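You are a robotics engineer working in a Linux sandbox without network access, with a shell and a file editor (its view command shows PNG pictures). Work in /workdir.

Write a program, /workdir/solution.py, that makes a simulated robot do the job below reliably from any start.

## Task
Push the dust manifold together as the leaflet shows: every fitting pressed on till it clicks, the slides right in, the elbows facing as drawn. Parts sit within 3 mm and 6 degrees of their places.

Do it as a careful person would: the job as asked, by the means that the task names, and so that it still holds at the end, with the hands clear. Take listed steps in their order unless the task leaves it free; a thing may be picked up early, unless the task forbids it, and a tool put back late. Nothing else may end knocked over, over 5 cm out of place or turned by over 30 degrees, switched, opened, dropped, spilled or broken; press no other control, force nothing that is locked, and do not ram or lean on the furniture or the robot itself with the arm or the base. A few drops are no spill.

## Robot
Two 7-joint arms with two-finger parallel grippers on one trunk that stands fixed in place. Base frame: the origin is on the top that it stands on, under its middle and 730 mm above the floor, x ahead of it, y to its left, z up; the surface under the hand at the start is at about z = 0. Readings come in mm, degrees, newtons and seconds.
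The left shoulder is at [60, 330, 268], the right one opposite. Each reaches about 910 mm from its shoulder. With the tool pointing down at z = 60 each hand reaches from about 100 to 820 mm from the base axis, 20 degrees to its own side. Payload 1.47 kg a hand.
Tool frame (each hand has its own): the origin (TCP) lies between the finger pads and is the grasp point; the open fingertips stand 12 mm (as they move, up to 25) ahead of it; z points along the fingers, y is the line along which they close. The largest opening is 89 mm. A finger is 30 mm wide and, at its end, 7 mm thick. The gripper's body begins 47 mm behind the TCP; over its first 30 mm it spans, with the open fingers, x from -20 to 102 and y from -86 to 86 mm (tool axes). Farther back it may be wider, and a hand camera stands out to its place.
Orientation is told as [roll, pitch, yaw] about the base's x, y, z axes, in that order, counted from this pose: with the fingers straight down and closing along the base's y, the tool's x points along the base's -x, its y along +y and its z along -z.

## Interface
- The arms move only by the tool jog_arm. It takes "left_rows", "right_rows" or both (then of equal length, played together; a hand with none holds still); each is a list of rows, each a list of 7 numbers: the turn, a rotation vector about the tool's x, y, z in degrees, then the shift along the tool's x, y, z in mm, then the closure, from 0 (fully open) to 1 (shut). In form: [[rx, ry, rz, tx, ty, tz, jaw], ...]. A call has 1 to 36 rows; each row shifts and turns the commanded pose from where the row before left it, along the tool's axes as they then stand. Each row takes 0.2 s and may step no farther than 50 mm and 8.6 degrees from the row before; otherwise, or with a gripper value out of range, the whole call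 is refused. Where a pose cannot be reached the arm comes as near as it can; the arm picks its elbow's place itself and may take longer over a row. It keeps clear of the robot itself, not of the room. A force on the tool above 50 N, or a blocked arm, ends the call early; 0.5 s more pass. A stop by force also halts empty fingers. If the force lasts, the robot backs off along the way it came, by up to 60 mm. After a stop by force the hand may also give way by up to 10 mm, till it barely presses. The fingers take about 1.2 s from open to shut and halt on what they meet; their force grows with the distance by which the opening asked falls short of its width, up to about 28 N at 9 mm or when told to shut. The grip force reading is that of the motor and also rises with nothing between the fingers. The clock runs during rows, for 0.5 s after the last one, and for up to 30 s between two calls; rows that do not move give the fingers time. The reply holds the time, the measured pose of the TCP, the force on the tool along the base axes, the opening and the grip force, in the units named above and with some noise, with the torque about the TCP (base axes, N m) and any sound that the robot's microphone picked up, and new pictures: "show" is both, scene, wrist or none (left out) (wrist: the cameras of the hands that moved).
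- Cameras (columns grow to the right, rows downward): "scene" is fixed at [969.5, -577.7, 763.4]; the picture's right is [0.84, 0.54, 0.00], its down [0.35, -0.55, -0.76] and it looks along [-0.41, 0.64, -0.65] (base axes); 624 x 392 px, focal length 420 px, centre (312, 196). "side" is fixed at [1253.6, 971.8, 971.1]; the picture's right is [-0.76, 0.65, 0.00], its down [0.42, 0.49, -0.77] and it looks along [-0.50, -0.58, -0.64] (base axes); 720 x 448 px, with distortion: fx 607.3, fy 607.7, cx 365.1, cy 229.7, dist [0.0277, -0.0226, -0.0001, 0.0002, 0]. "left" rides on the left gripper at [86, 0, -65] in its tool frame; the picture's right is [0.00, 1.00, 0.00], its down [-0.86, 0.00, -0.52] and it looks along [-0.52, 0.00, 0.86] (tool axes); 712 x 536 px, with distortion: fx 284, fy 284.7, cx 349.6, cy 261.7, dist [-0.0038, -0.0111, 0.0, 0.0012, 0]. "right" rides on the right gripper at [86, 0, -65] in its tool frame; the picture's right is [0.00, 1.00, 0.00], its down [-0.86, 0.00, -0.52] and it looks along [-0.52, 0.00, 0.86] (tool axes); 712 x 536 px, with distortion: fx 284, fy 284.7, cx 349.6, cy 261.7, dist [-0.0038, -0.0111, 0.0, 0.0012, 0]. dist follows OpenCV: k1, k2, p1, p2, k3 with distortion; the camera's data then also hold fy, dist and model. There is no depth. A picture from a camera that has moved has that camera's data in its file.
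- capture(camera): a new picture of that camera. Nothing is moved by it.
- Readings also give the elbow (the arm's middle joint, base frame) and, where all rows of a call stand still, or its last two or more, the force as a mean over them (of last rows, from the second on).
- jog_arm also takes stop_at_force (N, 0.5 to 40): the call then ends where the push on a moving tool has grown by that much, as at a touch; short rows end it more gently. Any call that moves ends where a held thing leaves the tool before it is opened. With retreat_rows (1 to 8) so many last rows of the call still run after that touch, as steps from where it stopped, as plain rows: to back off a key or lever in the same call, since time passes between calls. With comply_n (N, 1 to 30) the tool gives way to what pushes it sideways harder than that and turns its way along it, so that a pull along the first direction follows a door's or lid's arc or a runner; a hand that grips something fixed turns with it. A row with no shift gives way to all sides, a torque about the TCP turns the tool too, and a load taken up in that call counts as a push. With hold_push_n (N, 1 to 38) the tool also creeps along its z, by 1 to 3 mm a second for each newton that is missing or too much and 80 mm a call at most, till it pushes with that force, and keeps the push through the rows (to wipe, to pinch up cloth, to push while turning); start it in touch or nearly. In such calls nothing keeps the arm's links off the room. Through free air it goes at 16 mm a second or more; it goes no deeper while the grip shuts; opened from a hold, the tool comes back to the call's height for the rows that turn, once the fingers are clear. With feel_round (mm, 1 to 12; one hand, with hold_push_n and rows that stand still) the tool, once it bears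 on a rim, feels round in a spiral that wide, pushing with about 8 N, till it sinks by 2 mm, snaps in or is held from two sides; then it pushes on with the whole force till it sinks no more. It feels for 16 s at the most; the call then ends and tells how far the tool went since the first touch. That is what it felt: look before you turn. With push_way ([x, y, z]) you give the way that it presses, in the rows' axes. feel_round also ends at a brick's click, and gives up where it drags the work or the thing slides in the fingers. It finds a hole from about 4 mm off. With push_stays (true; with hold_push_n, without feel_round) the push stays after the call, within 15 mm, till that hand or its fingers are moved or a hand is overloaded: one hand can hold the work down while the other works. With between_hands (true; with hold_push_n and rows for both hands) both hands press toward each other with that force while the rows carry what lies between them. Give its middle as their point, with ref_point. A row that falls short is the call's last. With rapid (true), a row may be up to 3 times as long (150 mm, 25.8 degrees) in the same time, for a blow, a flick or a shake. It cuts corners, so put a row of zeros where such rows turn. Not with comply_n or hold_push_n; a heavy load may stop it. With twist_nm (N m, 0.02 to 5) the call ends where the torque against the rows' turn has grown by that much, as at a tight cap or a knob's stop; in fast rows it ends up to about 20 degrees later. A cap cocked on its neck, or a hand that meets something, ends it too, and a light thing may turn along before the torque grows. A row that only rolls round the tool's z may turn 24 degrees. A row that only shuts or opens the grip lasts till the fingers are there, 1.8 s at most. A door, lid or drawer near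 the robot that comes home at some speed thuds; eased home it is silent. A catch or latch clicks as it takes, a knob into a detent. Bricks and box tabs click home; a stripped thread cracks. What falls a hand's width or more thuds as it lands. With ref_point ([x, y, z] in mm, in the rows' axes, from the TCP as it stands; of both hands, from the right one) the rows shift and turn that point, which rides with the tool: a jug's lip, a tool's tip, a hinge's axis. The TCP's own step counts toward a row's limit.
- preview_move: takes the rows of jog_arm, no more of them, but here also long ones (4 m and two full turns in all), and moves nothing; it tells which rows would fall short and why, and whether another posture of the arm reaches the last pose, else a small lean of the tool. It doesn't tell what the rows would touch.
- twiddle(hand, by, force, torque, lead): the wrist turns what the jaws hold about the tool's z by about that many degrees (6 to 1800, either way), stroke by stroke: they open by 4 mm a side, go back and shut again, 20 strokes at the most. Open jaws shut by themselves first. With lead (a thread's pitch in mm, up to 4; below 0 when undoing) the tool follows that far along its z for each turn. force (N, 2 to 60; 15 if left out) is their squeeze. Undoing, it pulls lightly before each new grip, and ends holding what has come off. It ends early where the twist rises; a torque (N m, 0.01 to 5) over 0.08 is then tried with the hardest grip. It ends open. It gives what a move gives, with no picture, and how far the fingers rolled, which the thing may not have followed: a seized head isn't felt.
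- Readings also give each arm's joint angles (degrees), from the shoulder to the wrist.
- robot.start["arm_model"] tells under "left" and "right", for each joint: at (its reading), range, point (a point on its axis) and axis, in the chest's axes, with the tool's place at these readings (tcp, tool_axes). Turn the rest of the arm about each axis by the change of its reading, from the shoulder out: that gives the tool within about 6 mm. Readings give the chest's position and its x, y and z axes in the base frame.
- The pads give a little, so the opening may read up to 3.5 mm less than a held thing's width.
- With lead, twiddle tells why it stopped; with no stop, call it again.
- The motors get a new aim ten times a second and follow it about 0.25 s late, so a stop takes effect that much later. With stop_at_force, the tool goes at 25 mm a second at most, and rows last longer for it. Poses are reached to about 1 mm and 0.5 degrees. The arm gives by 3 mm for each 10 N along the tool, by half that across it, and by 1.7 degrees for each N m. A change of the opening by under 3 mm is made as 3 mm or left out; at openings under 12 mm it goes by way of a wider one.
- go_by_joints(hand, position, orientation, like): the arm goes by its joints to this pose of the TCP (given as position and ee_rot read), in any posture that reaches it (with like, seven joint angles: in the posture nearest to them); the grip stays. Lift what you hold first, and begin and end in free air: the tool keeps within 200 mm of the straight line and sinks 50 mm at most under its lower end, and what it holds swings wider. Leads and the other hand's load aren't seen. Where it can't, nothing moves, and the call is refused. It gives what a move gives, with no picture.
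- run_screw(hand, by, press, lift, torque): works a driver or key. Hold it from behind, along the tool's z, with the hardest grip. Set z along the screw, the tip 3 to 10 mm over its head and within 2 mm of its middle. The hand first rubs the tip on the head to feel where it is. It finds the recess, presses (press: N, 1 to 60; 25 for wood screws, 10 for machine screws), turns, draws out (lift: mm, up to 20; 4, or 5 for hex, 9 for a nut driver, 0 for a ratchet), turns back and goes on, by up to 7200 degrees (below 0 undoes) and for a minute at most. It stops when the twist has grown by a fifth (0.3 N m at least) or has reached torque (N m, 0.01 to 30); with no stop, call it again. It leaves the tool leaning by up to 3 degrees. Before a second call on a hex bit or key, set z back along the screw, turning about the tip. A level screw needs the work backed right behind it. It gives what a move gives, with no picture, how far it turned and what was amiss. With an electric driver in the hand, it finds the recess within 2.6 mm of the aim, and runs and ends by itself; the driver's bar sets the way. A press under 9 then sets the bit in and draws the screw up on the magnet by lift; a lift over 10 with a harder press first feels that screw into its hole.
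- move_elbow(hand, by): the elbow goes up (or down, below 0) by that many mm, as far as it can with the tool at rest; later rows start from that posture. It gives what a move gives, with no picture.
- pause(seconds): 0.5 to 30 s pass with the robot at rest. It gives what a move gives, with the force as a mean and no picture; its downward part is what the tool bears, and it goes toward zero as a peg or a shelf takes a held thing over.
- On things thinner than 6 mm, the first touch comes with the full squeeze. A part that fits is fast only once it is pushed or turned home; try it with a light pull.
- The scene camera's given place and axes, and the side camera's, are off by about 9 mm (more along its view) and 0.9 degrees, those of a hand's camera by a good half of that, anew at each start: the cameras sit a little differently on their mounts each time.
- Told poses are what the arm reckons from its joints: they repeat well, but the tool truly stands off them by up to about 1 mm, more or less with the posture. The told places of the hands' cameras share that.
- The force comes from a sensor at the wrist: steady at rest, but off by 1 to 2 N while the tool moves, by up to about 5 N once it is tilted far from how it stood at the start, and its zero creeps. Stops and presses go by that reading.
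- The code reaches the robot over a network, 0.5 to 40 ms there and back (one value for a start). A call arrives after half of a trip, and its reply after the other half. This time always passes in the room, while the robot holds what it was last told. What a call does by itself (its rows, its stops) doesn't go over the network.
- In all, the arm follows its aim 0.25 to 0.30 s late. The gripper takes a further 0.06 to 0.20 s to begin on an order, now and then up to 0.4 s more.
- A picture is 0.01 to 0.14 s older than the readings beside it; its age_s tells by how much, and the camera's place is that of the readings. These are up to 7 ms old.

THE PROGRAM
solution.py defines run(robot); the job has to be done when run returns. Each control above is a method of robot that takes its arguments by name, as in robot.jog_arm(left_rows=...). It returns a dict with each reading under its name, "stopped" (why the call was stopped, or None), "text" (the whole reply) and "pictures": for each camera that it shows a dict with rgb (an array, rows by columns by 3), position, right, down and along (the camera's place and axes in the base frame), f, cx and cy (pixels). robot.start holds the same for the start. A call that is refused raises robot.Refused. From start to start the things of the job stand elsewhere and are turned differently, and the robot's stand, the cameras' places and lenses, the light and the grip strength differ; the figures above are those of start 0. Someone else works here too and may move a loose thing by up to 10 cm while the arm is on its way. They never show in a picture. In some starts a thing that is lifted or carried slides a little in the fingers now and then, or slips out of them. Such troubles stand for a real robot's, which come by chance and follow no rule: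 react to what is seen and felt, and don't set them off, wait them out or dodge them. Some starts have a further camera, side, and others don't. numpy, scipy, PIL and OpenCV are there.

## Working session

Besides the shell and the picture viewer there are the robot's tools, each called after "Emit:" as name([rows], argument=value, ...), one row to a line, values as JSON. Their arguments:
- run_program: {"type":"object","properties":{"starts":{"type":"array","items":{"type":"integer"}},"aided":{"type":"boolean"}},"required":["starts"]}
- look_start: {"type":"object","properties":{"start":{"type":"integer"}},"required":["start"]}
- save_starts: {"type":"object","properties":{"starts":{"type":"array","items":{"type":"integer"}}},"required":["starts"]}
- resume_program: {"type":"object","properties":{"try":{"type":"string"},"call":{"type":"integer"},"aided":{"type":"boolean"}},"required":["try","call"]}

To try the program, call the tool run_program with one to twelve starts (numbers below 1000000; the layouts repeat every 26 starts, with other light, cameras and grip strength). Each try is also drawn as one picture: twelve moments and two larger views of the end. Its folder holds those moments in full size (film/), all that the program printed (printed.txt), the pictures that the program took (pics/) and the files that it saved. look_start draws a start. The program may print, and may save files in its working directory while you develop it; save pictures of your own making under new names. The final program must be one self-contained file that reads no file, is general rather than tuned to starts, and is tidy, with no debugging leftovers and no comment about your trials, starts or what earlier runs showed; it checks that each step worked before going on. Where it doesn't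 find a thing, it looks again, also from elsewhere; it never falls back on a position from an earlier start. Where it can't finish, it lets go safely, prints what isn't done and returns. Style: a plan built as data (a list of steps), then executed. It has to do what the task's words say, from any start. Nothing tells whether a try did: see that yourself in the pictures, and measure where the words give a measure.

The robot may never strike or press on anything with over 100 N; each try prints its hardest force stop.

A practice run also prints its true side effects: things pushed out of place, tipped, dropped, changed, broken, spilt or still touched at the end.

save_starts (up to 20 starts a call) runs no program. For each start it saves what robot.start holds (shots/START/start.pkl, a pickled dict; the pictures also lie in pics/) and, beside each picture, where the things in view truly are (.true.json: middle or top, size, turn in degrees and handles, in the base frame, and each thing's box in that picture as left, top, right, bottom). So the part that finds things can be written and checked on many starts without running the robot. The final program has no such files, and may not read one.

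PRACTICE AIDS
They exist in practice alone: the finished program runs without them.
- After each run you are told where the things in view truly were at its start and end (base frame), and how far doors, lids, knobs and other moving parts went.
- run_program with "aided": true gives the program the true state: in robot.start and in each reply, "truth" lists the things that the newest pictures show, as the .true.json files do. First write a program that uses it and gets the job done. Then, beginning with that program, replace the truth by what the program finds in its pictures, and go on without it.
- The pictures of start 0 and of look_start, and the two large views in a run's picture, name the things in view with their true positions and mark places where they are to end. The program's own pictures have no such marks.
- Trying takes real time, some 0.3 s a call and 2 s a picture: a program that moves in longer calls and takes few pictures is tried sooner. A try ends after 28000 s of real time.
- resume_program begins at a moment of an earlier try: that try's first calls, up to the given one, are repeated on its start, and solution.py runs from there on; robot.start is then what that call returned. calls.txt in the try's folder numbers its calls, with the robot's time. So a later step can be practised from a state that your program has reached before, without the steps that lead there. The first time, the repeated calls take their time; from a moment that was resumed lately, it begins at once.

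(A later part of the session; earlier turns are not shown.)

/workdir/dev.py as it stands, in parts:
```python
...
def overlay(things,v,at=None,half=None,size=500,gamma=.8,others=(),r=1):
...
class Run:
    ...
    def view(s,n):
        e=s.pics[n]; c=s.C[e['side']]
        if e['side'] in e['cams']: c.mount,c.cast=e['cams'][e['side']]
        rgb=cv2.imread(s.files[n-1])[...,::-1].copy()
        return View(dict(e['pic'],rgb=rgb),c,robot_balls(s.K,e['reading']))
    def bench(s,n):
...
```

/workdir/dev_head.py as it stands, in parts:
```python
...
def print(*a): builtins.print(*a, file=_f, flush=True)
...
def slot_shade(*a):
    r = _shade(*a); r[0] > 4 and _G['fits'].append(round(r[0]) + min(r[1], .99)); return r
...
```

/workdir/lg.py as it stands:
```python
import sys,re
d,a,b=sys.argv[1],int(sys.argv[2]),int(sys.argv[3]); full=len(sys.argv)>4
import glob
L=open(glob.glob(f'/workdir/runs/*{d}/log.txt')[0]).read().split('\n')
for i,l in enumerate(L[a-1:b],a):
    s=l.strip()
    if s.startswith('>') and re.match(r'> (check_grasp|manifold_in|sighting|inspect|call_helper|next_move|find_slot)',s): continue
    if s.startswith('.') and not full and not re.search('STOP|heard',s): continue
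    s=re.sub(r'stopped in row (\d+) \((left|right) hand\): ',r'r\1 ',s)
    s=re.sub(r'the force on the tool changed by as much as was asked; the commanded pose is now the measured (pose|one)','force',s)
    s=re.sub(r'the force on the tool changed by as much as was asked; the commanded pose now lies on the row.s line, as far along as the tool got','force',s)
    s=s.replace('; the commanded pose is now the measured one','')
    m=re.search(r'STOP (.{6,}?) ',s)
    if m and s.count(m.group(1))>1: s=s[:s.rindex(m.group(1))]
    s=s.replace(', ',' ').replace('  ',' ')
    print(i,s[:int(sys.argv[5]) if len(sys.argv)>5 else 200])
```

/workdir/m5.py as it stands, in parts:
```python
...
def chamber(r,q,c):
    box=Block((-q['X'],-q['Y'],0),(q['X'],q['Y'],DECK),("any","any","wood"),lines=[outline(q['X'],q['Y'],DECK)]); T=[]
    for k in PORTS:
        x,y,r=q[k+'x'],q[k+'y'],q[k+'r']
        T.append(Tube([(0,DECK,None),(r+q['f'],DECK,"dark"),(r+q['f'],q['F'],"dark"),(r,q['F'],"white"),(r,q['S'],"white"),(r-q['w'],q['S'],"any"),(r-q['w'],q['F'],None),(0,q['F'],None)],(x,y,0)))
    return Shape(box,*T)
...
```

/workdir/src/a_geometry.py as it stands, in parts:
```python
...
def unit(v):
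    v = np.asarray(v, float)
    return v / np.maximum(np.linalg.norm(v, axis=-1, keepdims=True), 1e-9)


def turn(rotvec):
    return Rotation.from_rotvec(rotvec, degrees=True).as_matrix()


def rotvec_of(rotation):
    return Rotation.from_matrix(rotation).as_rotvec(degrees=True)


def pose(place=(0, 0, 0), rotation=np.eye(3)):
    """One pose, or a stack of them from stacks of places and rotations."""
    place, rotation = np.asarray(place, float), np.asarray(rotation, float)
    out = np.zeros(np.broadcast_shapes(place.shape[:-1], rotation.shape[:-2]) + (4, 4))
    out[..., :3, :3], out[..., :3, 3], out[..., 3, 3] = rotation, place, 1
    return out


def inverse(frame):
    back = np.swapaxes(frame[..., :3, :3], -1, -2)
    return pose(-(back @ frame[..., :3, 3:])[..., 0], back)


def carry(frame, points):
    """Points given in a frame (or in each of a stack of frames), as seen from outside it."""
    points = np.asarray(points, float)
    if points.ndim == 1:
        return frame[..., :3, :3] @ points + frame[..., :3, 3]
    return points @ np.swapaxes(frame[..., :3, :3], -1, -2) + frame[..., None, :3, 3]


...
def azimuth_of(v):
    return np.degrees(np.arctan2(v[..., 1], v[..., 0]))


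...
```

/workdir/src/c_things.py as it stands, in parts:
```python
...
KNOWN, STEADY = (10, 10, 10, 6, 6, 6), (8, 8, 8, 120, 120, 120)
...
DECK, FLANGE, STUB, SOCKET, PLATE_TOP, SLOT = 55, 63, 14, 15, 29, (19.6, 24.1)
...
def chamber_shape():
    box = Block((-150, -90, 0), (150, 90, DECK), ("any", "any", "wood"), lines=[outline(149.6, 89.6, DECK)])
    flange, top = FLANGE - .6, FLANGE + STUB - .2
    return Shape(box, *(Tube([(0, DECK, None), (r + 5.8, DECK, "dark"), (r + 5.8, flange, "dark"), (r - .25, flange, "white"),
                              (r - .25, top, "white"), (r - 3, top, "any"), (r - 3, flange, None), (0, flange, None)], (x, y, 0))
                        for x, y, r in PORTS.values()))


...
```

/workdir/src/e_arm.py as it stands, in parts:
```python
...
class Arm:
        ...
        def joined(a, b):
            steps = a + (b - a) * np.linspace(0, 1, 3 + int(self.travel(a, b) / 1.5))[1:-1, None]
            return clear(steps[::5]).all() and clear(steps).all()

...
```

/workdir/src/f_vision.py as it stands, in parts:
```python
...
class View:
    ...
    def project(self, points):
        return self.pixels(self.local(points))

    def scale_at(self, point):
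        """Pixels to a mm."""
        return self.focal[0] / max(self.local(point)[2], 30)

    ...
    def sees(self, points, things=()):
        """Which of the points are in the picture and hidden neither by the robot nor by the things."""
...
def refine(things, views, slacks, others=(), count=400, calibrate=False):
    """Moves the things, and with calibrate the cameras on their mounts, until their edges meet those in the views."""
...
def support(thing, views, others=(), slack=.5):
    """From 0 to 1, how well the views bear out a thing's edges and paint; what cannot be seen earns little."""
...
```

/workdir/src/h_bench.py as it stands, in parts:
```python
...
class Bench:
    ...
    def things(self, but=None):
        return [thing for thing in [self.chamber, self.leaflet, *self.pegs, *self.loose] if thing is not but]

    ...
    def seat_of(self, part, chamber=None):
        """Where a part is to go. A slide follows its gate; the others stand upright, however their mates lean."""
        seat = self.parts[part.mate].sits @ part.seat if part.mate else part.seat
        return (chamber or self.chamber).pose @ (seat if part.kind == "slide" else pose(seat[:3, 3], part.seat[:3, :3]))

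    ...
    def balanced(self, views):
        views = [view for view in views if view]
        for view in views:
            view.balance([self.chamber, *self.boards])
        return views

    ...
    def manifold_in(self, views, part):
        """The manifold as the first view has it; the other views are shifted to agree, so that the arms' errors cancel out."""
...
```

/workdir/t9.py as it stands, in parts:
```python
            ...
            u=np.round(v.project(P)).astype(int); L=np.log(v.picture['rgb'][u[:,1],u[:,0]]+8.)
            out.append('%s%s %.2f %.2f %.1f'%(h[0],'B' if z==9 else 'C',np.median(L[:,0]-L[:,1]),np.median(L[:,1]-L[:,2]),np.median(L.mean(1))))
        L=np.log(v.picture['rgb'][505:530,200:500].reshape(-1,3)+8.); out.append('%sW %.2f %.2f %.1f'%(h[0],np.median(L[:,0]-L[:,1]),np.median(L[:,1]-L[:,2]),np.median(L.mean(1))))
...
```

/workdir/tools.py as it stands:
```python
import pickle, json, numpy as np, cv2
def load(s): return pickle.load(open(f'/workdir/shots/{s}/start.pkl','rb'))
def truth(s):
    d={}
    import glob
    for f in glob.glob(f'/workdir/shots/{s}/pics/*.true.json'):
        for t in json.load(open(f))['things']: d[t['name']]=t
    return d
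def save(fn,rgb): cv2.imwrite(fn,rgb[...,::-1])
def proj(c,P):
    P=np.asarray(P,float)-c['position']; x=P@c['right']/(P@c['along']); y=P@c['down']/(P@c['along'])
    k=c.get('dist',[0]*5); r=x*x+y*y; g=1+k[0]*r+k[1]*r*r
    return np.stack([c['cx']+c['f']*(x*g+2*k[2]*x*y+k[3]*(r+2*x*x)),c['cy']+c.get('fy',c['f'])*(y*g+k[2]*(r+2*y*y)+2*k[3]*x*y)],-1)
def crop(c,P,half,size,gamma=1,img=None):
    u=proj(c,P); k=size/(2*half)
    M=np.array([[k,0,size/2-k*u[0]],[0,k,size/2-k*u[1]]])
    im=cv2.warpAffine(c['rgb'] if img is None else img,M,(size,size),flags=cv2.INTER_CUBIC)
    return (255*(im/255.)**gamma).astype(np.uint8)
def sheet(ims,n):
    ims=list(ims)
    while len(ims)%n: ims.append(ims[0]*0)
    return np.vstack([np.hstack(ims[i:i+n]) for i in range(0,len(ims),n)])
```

```bash
cd /workdir && python lg.py 019_start105 755 812 f 150; python lg.py 019_start105 985 1024 f 130 | grep -v "go_\|PIC" | head -32
```

```text
755 < check_grasp 0.40 0.50 [-0.  0.1 0.2] [-0.2 -0. -0. ] err [ 0.3 -1.8 -0.7] tilt 0.4/0 yaw 89.7/90.0
756 > seat
757 . #498 873s go_ l [620.1 169.7 163.1] F [-0.7 -1.1 -1.4] w 13.9 dq 1
758 . #499 876s jog l [621.0 169.4 118.7] F [-0.8 -1.0 -1.0] w 13.9 stop=5
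760 . #500 879s go_ r [671.8 -473.1 188.0] F [0.0 -0.4 0.1] w 24.8 dq 1
761 . #501 882s go_ r [517.1 48.4 110.5] F [-0.3 -0.2 0.2] w 24.8 dq 1
762 < call_helper angle 107
763 > slide_in
765 . #502 PIC 106 left
766 . #503 PIC 107 right
768 < manifold_in 0.40 seat [ 0.1 -0. -0.1] tilt 0.0
769 < check_grasp 0.40 0.30 0.43 [-0.7 0.7 0.4] [ 0.7 -3.7 1.1] err [-0.8 -2.8 -0.2] tilt 3.8/0 yaw 86.2/85.0
770 . #504 884s jog l [620.2 170.7 116.8] F [-1.2 -1.2 -1.8] w 13.9 stop=5
772 . #505 PIC 108 left
773 . #506 PIC 109 right
775 < manifold_in 0.38 seat [-0. -0.1 -0.4] tilt 0.1
776 < check_grasp 0.38 0.42 0.42 [-0.1 0.1 -0.1] [-0.1 0.1 0.1] err [-0.6 -3.5 -1.6] tilt 0.5/4 yaw 84.4/83.0
777 . #507 886s jog l [620.2 170.9 118.0] F [-1.1 -1.2 -1.7] w 13.9 stop=5
778 . #508 888s jog l [616.9 169.9 117.7] F [-0.9 -1.2 -1.8] w 13.9 stop=3
779 . #509 889s jog l [615.6 170.7 117.1] F [-1.0 -1.0 -1.5] w 13.9 stop=3
780 . #510 890s jog l [614.7 171.1 118.1] F [-1.1 -1.2 -1.7] w 13.9
781 . #511 891s jog l [613.7 171.4 117.9] F [0.3 -1.3 -1.4] w 13.9
782 . #512 892s jog l [613.4 171.6 118.4] F [4.2 -1.5 -1.6] w 13.9
783 . #513 892s jog l [613.5 171.4 118.8] F [0.4 -1.1 -2.1] w 13.9
784 . #514 894s jog l [619.9 171.3 119.0] F [-1.1 -1.1 -1.5] w 13.9 stop=8
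786 . #515 PIC 110 left
787 . #516 PIC 111 right
789 < manifold_in 0.34 seat [ 0.1 0.1 -0.3] tilt 0.0
790 < check_grasp 0.34 0.41 0.41 [-0.1 0.1 -0.2] [-0.1 0.  0.1] err [ 0. -2.7 -0.6] tilt 0.6/4 yaw 84.2/83.0
791 . #517 896s jog l [619.1 170.4 117.8] F [-1.2 -0.8 -1.8] w 13.9 stop=5
792 . #518 897s jog l [618.1 169.3 117.9] F [-1.1 -1.0 -1.7] w 13.9 stop=3
793 . #519 898s jog l [615.0 171.0 117.5] F [-0.9 -0.8 -1.5] w 13.9 stop=3
794 . #520 899s jog l [613.6 171.4 118.3] F [1.4 -1.7 -1.8] w 13.9
795 . #521 900s jog l [613.3 171.7 118.8] F [4.0 -2.5 -2.4] w 13.9
796 . #522 901s jog l [613.5 171.9 119.1] F [0.3 -1.1 -2.2] w 13.9
797 . #523 902s jog l [619.4 170.7 119.3] F [-1.1 -0.9 -1.7] w 13.9 stop=8
799 . #524 PIC 112 left
800 . #525 PIC 113 right
802 < manifold_in 0.35 seat [ 0. -0. -0.3] tilt 0.1
803 < check_grasp 0.35 0.40 0.44 [ 0.1 0.1 -0.1] [-0. -0.  0.1] err [-0.5 -3.4 -1.4] tilt 0.7/4 yaw 84.6/83.0
804 . #526 904s jog l [619.7 171.7 118.2] F [-1.3 -0.9 -1.5] w 13.9 stop=5
805 . #527 905s jog l [618.7 172.1 118.2] F [-1.1 -1.0 -1.4] w 13.9 stop=3
806 . #528 906s jog l [615.4 172.3 117.9] F [-1.0 -0.8 -1.5] w 13.9 stop=3
807 . #529 907s jog l [613.4 173.0 117.4] F [-1.1 -0.7 -1.5] w 13.9
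808 . #530 908s jog l [612.5 173.2 117.2] F [-1.1 -1.0 -1.4] w 13.9
809 . #531 909s jog l [610.8 172.8 117.4] F [1.2 -1.5 -2.0] w 13.9
810 . #532 910s jog l [610.5 172.8 117.8] F [2.8 -2.3 -2.4] w 13.9
811 . #533 911s jog l [610.5 172.7 117.8] F [2.9 -2.4 -2.7] w 13.9
812 . #534 912s jog l [610.4 172.6 117.8] F [3.3 -1.5 -1.7] w 13.9
985 . #657 1072s jog r [594.2 174.1 119.3] F [-0.5 -0.3 -0.2] w 13.9
986 . #658 1073s jog r [593.6 174.9 119.4] F [-0.3 -0.7 -0.3] w 13.9
987 . #659 1074s jog r [592.4 174.3 119.6] F [-0.1 -0.1 -0.4] w 13.9
988 . #660 1075s jog r [590.3 174.8 119.2] F [-0.6 -0.7 -0.3] w 13.9
989 . #661 1076s jog r [588.9 174.3 119.1] F [0.1 -0.3 -0.2] w 13.9
990 . #662 1077s jog r [587.7 174.6 119.1] F [0.1 -0.4 0.5] w 13.9
991 . #663 1078s jog r [585.6 175.3 119.3] F [-0.2 -0.5 -0.5] w 13.9
992 . #664 1079s jog r [584.5 174.9 119.5] F [0.0 0.0 -0.8] w 13.9
993 . #665 1080s jog r [583.1 175.1 118.8] F [-0.3 -0.8 -0.3] w 13.9
994 . #666 1080s jog r [581.1 175.5 118.9] F [0.2 -0.8 0.0] w 13.9
995 . #667 1082s jog r [579.8 175.0 118.9] F [0.4 0.1 0.0] w 13.9
996 . #668 1082s jog r [578.5 175.4 119.0] F [0.2 -1.0 0.2] w 13.9
997 . #669 1083s jog r [577.2 175.8 119.2] F [-0.3 -0.8 -0.8] w 13.9
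998 . #670 1084s jog r [575.2 175.4 119.1] F [-0.4 -0.8 -0.1] w 13.9
999 . #671 1085s jog r [574.2 176.1 119.2] F [-0.4 -0.6 -0.5] w 13.9
1000 . #672 1086s jog r [572.9 175.6 119.2] F [0.2 0.2 -0.1] w 13.9
1001 . #673 1087s jog r [571.0 176.0 119.2] F [0.4 -0.6 0.2] w 13.9
1002 . #674 1088s jog r [569.5 176.1 119.0] F [0.5 0.5 0.3] w 13.9
1003 . #675 1089s jog r [567.4 176.6 119.3] F [0.0 -0.7 -0.8] w 13.9
1004 . #676 1090s jog r [566.5 176.7 119.2] F [-0.1 -0.8 -0.1] w 13.9
1005 . #677 1091s jog r [565.2 176.4 119.1] F [0.2 0.0 -0.3] w 13.9
1006 . #678 1092s jog r [563.7 176.6 118.9] F [-0.1 -0.7 0.1] w 13.9
1007 . #679 1093s jog r [562.6 177.2 118.8] F [-0.1 -0.8 -0.1] w 13.9
1008 . #680 1094s jog r [560.6 176.7 119.1] F [0.0 -0.8 0.1] w 13.9
1009 . #681 1095s jog r [558.9 176.7 119.1] F [0.7 0.5 -0.1] w 13.9
1010 . #682 1096s jog r [557.6 176.9 119.1] F [0.1 -0.2 -0.1] w 13.9
1011 . #683 1097s jog r [556.3 177.7 119.1] F [-0.1 -0.6 -0.4] w 13.9
1012 . #684 1098s jog r [555.7 177.2 119.2] F [1.5 -0.7 -0.4] w 13.9
1013 . #685 1099s jog r [555.5 177.2 119.5] F [3.9 -0.5 -0.5] w 13.9
1014 . #686 1100s jog r [555.4 177.1 119.6] F [5.5 0.2 -1.1] w 13.9
1015 . #687 1100s jog r [555.6 177.3 119.4] F [-0.3 -0.4 0.4] w 13.9
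1016 . #688 1102s jog r [555.9 177.1 119.4] F [-0.3 -0.6 -0.1] w 24.8
```

```bash
cd /workdir && export OMP_NUM_THREADS=1 OPENBLAS_NUM_THREADS=1 && cat > t27.py <<'E'
from dev import *
import sys
from PIL import Image
def case(d,n,two=True):
    R=Run(d); b=R.bench(n); V=b.balanced([R.view(n),R.view(n+1)]); return R,b,V
if __name__=='__main__':
  out=[]
  for a in sys.argv[1:]:
    d,n=a.split(':'); R,b,V=case(d,int(n)); p=b.part; t0=[v.told.copy() for v in V]
    print(a,p.name,[round(support(b.chamber,[v],[b.leaflet,p],1),2) for v in V])
    m=b.manifold_in(V,p); print('  shift of view 2',(V[1].told-t0[1])[:3,3],'ray',unit(p.middle-V[1].eye),[round(support(m,[v],[b.leaflet,p],.7),2) for v in V])
    for v in V: out.append(overlay([m,p],v,p.middle,130,620,others=[m,p],r=0))
  Image.fromarray(np.vstack([np.hstack(out[i:i+2]) for i in range(0,len(out),2)])).save('v/a.png')
E
grep -n "PIC" runs/019_start107/log.txt | awk -F: '$1>495 && $1<506'; python t27.py 019_start105:106 019_start107:71
```

```text
500:     . #339 PIC 71 right
501:     . #340 PIC 72 left
019_start105:106 red slide [np.float64(0.33), np.float64(0.31)]
  shift of view 2 [-0.01 -0.35 -0.62] ray [ 0.72  0.57 -0.39] [np.float64(0.27), np.float64(0.33)]
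019_start107:71 red gate [np.float64(0.24), np.float64(0.37)]
  shift of view 2 [-0.03  0.16  0.6 ] ray [ 0.49 -0.17 -0.86] [np.float64(0.21), np.float64(0.34)]
```

View /workdir/v/a.png

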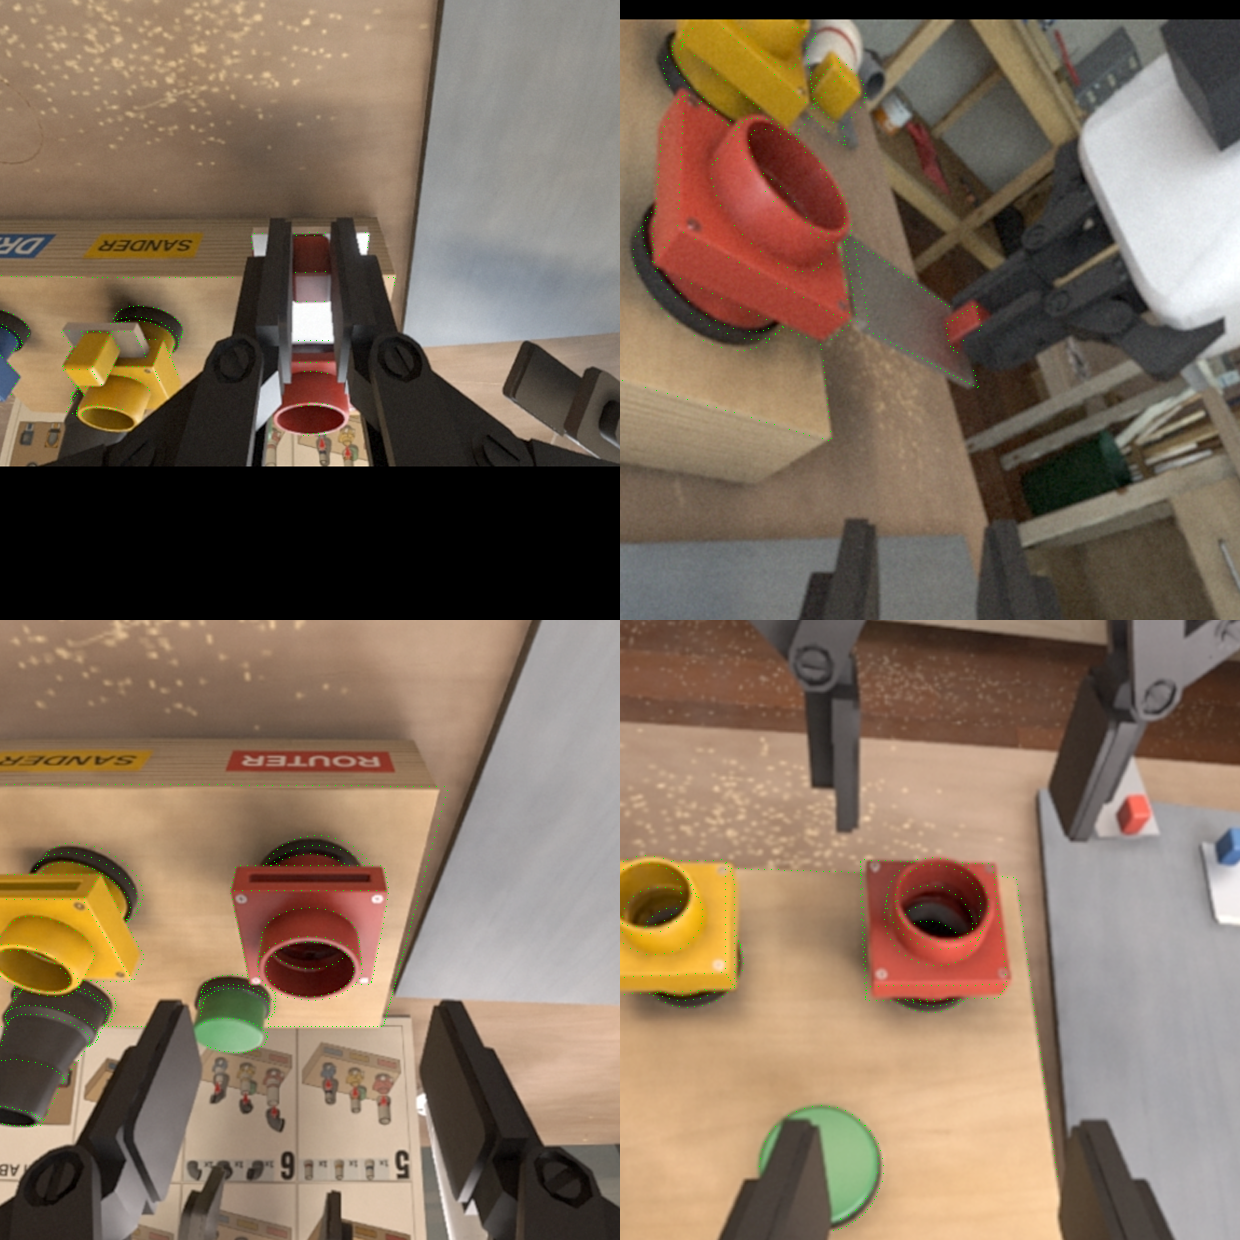

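```bash
cd /workdir && export OMP_NUM_THREADS=1 OPENBLAS_NUM_THREADS=1 && cat > t28.py <<'E'
from dev import *
import sys
def nominal(b):
    b.chamber.shape=chamber_shape()
    for p in b.parts.values():
        if p.fitted:
            p.sits=(b.parts[p.mate].sits@p.seat if p.mate else p.seat); b.chamber.shape=b.chamber.shape.joined(p.shape,p.sits)
if __name__=='__main__':
  d=sys.argv[1]; R=Run(d); first=list(R.steps)[0]; C=R.steps[first]['poses']['chamber']; cams=R.steps[first]['cams']; print({k:(v[0][:3,3],rotvec_of(v[0][:3,:3])) for k,v in cams.items()}, C[:3,3], azimuth_of(C[:3,0]))
  b=None; nf=-1
  for n,e in R.pics.items():
    if n>int(sys.argv[2]): break
    if e['side']=='scene' or (e['stack'][-1] not in('check_grasp','seat','tour')) or (e['stack'][-1]=='check_grasp' and 'seat' not in e['stack']): continue
    bb=R.bench(n if e['calls']>R.steps[first]['calls'] else first); nominal(bb); bb.chamber.pose=C
    v=R.view(n); v.camera.mount=cams[e['side']][0]
    if np.linalg.norm(v.eye-bb.chamber.middle)>300 or not v.sees(carry(C,bb.chamber.shape.cloud[::50])).mean()>.3: continue
    bb.balanced([v]); O=[bb.leaflet]+([bb.part] if bb.part is not None and bb.part.pose is not None else [])
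    f=replace(bb.chamber,stiffness=(.3,.3,.3,3,3,3)); s0=support(f,[v],O,.7); refine([f],[v],(5,4,3,2,2,1.4,1,.7,.5),O,count=900); s1=support(f,[v],O,.7)
    M=inverse(v.pose)@C@inverse(f.pose)@v.pose   # mount correction
    at=bb.seat_of(bb.part)[:3,3] if bb.part else C[:3,3]+70*Z
    print(n,e['side'][0],e['stack'][-1][:5],'%.2f %.2f'%(s0,s1),'mount',M[:3,3].round(1),rotvec_of(M[:3,:3]).round(1),'seat',(carry(f.pose@inverse(C),at)-at).round(1))
E
python t28.py 019_start107 80
```

```text
{'left': (array([-0.97,  2.76, -2.49]), array([-0.1 ,  0.13, -0.14])), 'right': (array([ 0.56, -1.42,  6.43]), array([-0.66,  0.76, -0.34]))} [422.66 -30.4    0.  ] 90.04207308141797
12 l tour 0.50 0.70 mount [ 0.5 -0.2 -1.5] [ 0.  -0.3 -0.1] seat [-0.8 -1.1 -1. ]
13 l tour 0.44 0.69 mount [-0.9 -0.8 -1.6] [0.1 0.1 0.1] seat [ 0.5 -1.8 -0.7]
14 l tour 0.40 0.70 mount [ 0.7  0.5 -1. ] [-0.2 -0.2 -0. ] seat [ 0.6 -0.4 -1.3]
19 r tour 0.60 0.65 mount [-0.7 -0.1  0.7] [0.  0.1 0.1] seat [-0.   0.4  0.6]
20 r tour 0.60 0.69 mount [-1.2 -0.3  0.1] [-0.   0.2  0.1] seat [0.1 0.6 0.3]
21 r tour 0.60 0.71 mount [ 1.4 -0.6 -0.1] [-0.1 -0.2 -0.1] seat [-0.1  0.8  0.3]
34 l check 0.58 0.62 mount [-0.4  0.1 -0.8] [0.  0.  0.1] seat [ 0.6  0.4 -0.5]
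36 l seat 0.60 0.65 mount [-0.3  1.3 -0. ] [ 0.2  0.  -0.1] seat [0.2 0.2 0.4]
42 l check 0.38 0.57 mount [-0.2 -0.5 -1.7] [-0.  -0.3 -0.1] seat [-0.7 -1.4 -1.2]
43 r check 0.35 0.53 mount [-2.2  1.6  0.7] [0.1 0.3 0. ] seat [-0.4  0.8  1.5]
44 l seat 0.42 0.63 mount [-0.3  0.5 -1.5] [ 0.2 -0.2 -0.1] seat [-0.3 -1.3 -1.2]
45 r seat 0.40 0.56 mount [-2.1  1.7  0.7] [0.1 0.3 0. ] seat [-0.3  0.8  1.4]
50 r check 0.45 0.55 mount [0.3 0.5 1.1] [ 0.2 -0.   0. ] seat [-0.3  0.8  0.7]
52 r seat 0.46 0.50 mount [-0.3  0.6  0.9] [0.2 0.1 0. ] seat [0.1 0.5 0.6]
59 r check 0.38 0.46 mount [ 1.  -0.9  0.2] [-0.1 -0.1 -0.1] seat [-0.4  0.6  0.7]
60 l check 0.21 0.44 mount [-1.6 -0.1 -1.7] [-0.   0.1  0.2] seat [ 1.8 -0.9 -0.2]
61 r seat 0.40 0.49 mount [ 0.8 -0.6 -0.3] [ 0.  -0.  -0.1] seat [-0.6  0.6  0.2]
62 l seat 0.25 0.46 mount [-1.7 -0.7 -1.8] [-0.   0.1  0.2] seat [ 1.6 -1.5 -0.1]
69 r check 0.28 0.36 mount [ 1.  -0.8  0.2] [-0.1 -0.1 -0.1] seat [-0.3  0.7  0.5]
70 l check 0.18 0.36 mount [-0.7  1.4 -1.4] [ 0.1 -0.3  0.1] seat [ 1.2 -2.1 -0.9]
71 r seat 0.38 0.42 mount [ 1.1 -0.6  0.1] [-0.  -0.1 -0.2] seat [-0.3  0.6  0.4]
72 l seat 0.17 0.35 mount [-0.6  1.5 -1.3] [ 0.1 -0.3  0.1] seat [ 1.3 -2.1 -0.7]
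77 r check 0.36 0.48 mount [ 1.1 -0.2  0.5] [ 0.  -0.1 -0.1] seat [0.  1.  0.6]
79 r check 0.35 0.48 mount [ 1.1 -0.2  0.4] [ 0.1 -0.1 -0.1] seat [0.  0.9 0.6]
```

```bash
cd /workdir && grep -n "find_slot" runs/019_*/log.txt | grep "<" | cut -c10-170; python lg.py 019_start113 313 406 | cut -c1-150; python lg.py 019_start107 1640 1660 f 220
```

```text
start105/log.txt:204:     < find_slot 8.00 9.20 True err [-1.   0.4 -0.1] tilt 0.9/0 yaw -11.4/-11.0 
start105/log.txt:274:     < find_slot 7.00 5.04 6.00 8.28 12.00 True err [ 0.4 -1.2 -1.1] tilt 0.2/0 yaw -120.0/-120.0 
start105/log.txt:343:     < find_slot 9.24 8.00 True err [ 0.5 -1.7 -1. ] tilt 0.7/0 yaw 177.3/178.0 
start105/log.txt:362:     < find_slot 9.45 6.00 10.00 True err [ 0.6 -1.5  0.1] tilt 0.7/0 yaw -175.5/-175.0 
start107/log.txt:279:     < find_slot 9.00 8.39 True err [-1.   0.6  0.5] tilt 1.0/0 yaw -49.4/-50.0 
start107/log.txt:356:     < find_slot 5.00 7.00 8.00 14.54 5.00 True err [-0.7  0.1  1.2] tilt 0.6/0 yaw 86.0/86.0 
start107/log.txt:437:     < find_slot 6.00 8.00 8.00 11.00 15.61 True err [-0.3  0.6  0.7] tilt 0.8/0 yaw 86.3/86.0 
start112/log.txt:215:     < find_slot 9.01 8.00 13.00 14.01 10.00 8.40 True err [-0.6 -0.6  0.9] tilt 1.1/0 yaw -81.5/-81.0 
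start112/log.txt:281:     < find_slot 4.00 7.00 8.17 True err [-0.5 -0.5  0.3] tilt 0.8/0 yaw -9.5/-9.0 
start112/log.txt:364:     < find_slot 7.00 6.00 14.00 14.00 14.00 10.00 8.44 True err [-0.5 -0.4  0.6] tilt 0.7/0 yaw -106.0/-106.0 
start113/log.txt:336:     < find_slot 5.00 7.00 8.01 13.01 12.02 9.01 11.01 8.00 True err [0.8 1.5 0.1] tilt 1.1/0 yaw -90.2/-180.0 
start113/log.txt:420:     < find_slot 5.13 6.00 8.00 11.05 8.37 True err [0.3 1.7 1. ] tilt 0.9/0 yaw -143.8/-144.0 
start113/log.txt:495:     < find_slot 8.00 8.25 True err [0.5 1.2 0.9] tilt 0.9/0 yaw 46.1/46.0 
start113/log.txt:513:     < find_slot 8.00 8.29 True err [0.5 1.4 1.1] tilt 0.6/0 yaw 46.1/46.0 
313 > fit blue gate
314 > confirm blue gate
325 < confirm 0.54 0.61 0.61 True err [0.8 1.5 0.1] tilt 1.1/0 yaw 89.8/-180.0
336 < find_slot 5.00 7.00 8.01 13.01 12.02 9.01 11.01 8.00 True err [0.8 1.5 0.1] tilt 1.1/0 yaw -90.2/-180.0
338 < next_move 1.8 l41/14 l41/15
339 > pick_up
349 < sighting 0.30 0.59 [ 1.6 -0.4 -0.9] [-0.3 1.3 0.1]
358 < check_grasp 0.60 [-0.1 0.2 0.3] [-0. -0.1 0. ] err [ 0. -0.6 0.1] tilt 0.2/0 yaw -90.1/180.0
359 > seat
369 < call_helper angle 99
370 > press_on
375 < manifold_in 0.52 seat [ 0.3 -0.4 -0.1] tilt 0.1
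376 < check_grasp 0.52 0.43 0.55 [-1.3 -0.2 -0.9] [-0.1 2.9 -0.4] err [ 0.6 0.2 -0.1] tilt 3.1/4 yaw 47.7/-42.0
382 < manifold_in 0.49 seat [ 0.2 -0.1 0.1] tilt 0.0
383 < check_grasp 0.49 0.55 [-0.1 -0.2 0.2] [ 0. -0.1 0. ] err [ 0.1 -0.1 -0.2] tilt 0.0/1 yaw 47.8/-42.0
396 . #280 568s jog l [512.2 102.8 96.7] F [-3.4 1.3 17.8] w 40.9  heard: snap
405 < manifold_in 0.52 seat [ 0.3 -0.  0.4] tilt 0.1
406 < inspect 0.52 0.52 0.54 0.1 mm 0.2 deg err [ 0.1 -0.4 -0.5] tilt 0.1/0 yaw 47.9/-42.0
1640 . #1119 1800s go_ r [431.8 283.8 189.1] F [1.0 0.7 -0.9] w 31.3 dq 3
1642 . #1120 PIC 213 right
1643 < check_grasp 0.26 0.58 [1.8 0.4 1.1] [ 0.5  0.2 -23.3] err [0.8 1.7 1.2] tilt 32.1/32 yaw 33.0/-147.0
1644 . #1121 1802s jog l [252.5 662.8 392.4] F [-0.2 -0.5 0.8] w 36.0
1645 . #1122 1806s go_ l [478.6 338.7 275.5] F [-0.6 -0.2 -0.2] w 36.0 dq 2
1647 . #1123 PIC 214 left
1648 !! HALT sighting the small riser is not where it was 0.20 0.56
1649 > let_go
1650 . #1124 1810s jog r [432.8 286.6 154.3] F [1.4 0.8 -1.0] w 31.3 stop=4 STOP r11 the arm was blocked (forearm on something outside) the right forearm leant on something up to 56 N hardest press of base trunk or arm so far
1651 . #1125 1811s jog r [432.9 286.4 152.5] F [1.5 0.8 -0.4] w 43.2  the right forearm leant on something up to 13 N hardest press of base trunk or arm so far: 55 N stops so far: 1
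1652 . #1126 1814s jog r [400.1 233.7 169.1] F [1.3 1.3 -0.8] w 43.2 stop=8  the right forearm leant on something up to 6 N hardest press of base trunk or arm so far: 55 N stops so far: 1
1653 > confirm small riser
1654 . #1127 1816s go_ r [399.9 233.3 208.1] F [1.2 0.6 -1.0] w 43.2 dq 1 hardest press of base trunk or arm so far: 55 N stops so far: 1
1655 . #1128 1818s go_ r [617.1 57.5 265.1] F [1.4 0.8 -1.0] w 43.2 dq 1 hardest press of base trunk or arm so far: 55 N stops so far: 1
1656 . #1129 1820s go_ r [519.5 -207.6 425.9] F [1.1 1.3 -0.8] w 43.2 dq 7 hardest press of base trunk or arm so far: 55 N stops so far: 1
1657 . #1130 1825s go_ l [475.5 355.3 283.7] F [0.0 -0.2 -0.7] w 36.0 dq 1 hardest press of base trunk or arm so far: 55 N stops so far: 1
1658 . #1131 PIC 215 left
1659 . #1132 1832s go_ l [471.9 253.8 280.4] F [0.4 -1.0 1.9] w 36.0 dq 5 hardest press of base trunk or arm so far: 55 N stops so far: 1
1660 . #1133 PIC 216 left
```

```bash
cd /workdir && export OMP_NUM_THREADS=1 OPENBLAS_NUM_THREADS=1 && sed -n 313,336p runs/019_start113/log.txt | grep PIC && cat > t29.py <<'E'
from dev import *
from PIL import Image
R=Run('019_start113'); ns=[n for n,e in R.pics.items() if e['part']=='blue gate' and e['stack'][-1] in('confirm','find_slot')]; print(ns)
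b=R.bench(ns[-1]); g=b.parts['blue gate']; out=[]
q=min([g.pose@pose(rotation=turn(90*k*Z)) for k in range(4)],key=lambda s:abs((azimuth_of(s[:3,0])-180+180)%360-180)); g.pose=q
for n in ns:
    v=R.view(n); f=replace(g,stiffness=KNOWN); refine([f],[v],(2,1.4,1,.7),b.things(g))
    print(n,[np.round(slot_shade(replace(g,pose=f.pose@pose(rotation=turn(90*k*Z))),v,b.things(g)),2).tolist() for k in range(4)],(f.middle-g.middle).round(1))
    im=overlay([],v,g.middle,45,400,gamma=.6); c0=v.project(g.middle); k=400/(90*v.scale_at(g.middle))
    for u in (v.project(carry(f.pose,[(x,-g.radius-8,z) for x in(-g.radius-2,g.radius+2) for z in SLOT]))-c0)*k+200: cv2.circle(im,tuple(np.round(u).astype(int).tolist()),1,(0,255,0),-1)
    out.append(im)
out=(out+[out[0]*0]*6)[:6]
Image.fromarray(np.vstack([np.hstack(out[:3]),np.hstack(out[3:6])])).save('v/a.png')
E
python t29.py
```

```text
     . #225 PIC 53 right
     . #230 PIC 54 right
     . #232 PIC 55 right
     . #234 PIC 56 right
     . #236 PIC 57 right
     . #239 PIC 58 right
[53, 54, 55, 56, 57, 58]
53 [[0.0, 0.0], [4.8, 0.0], [0.0, 0.0], [0.0, 0.0]] [ 0.1  0.2 -0. ]
54 [[0.0, 0.0], [0.0, 0.0], [7.44, 0.0], [0.0, 0.0]] [-0.2 -0.1 -0. ]
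55 [[0.0, 0.0], [0.0, 0.0], [7.67, 0.01], [3.21, 0.06]] [-0.1 -0.3 -0.3]
56 [[0.0, 0.0], [0.0, 0.0], [0.0, 0.0], [13.09, 0.0]] [-0.1 -0.7  0.2]
57 [[0.0, 0.0], [0.0, 0.0], [8.74, 0.01], [11.67, 0.02]] [-0.7 -0.3  0.4]
58 [[8.24, 0.0], [0.0, 0.0], [0.0, 0.0], [11.46, 0.02]] [-0.1 -0.   0.1]
```

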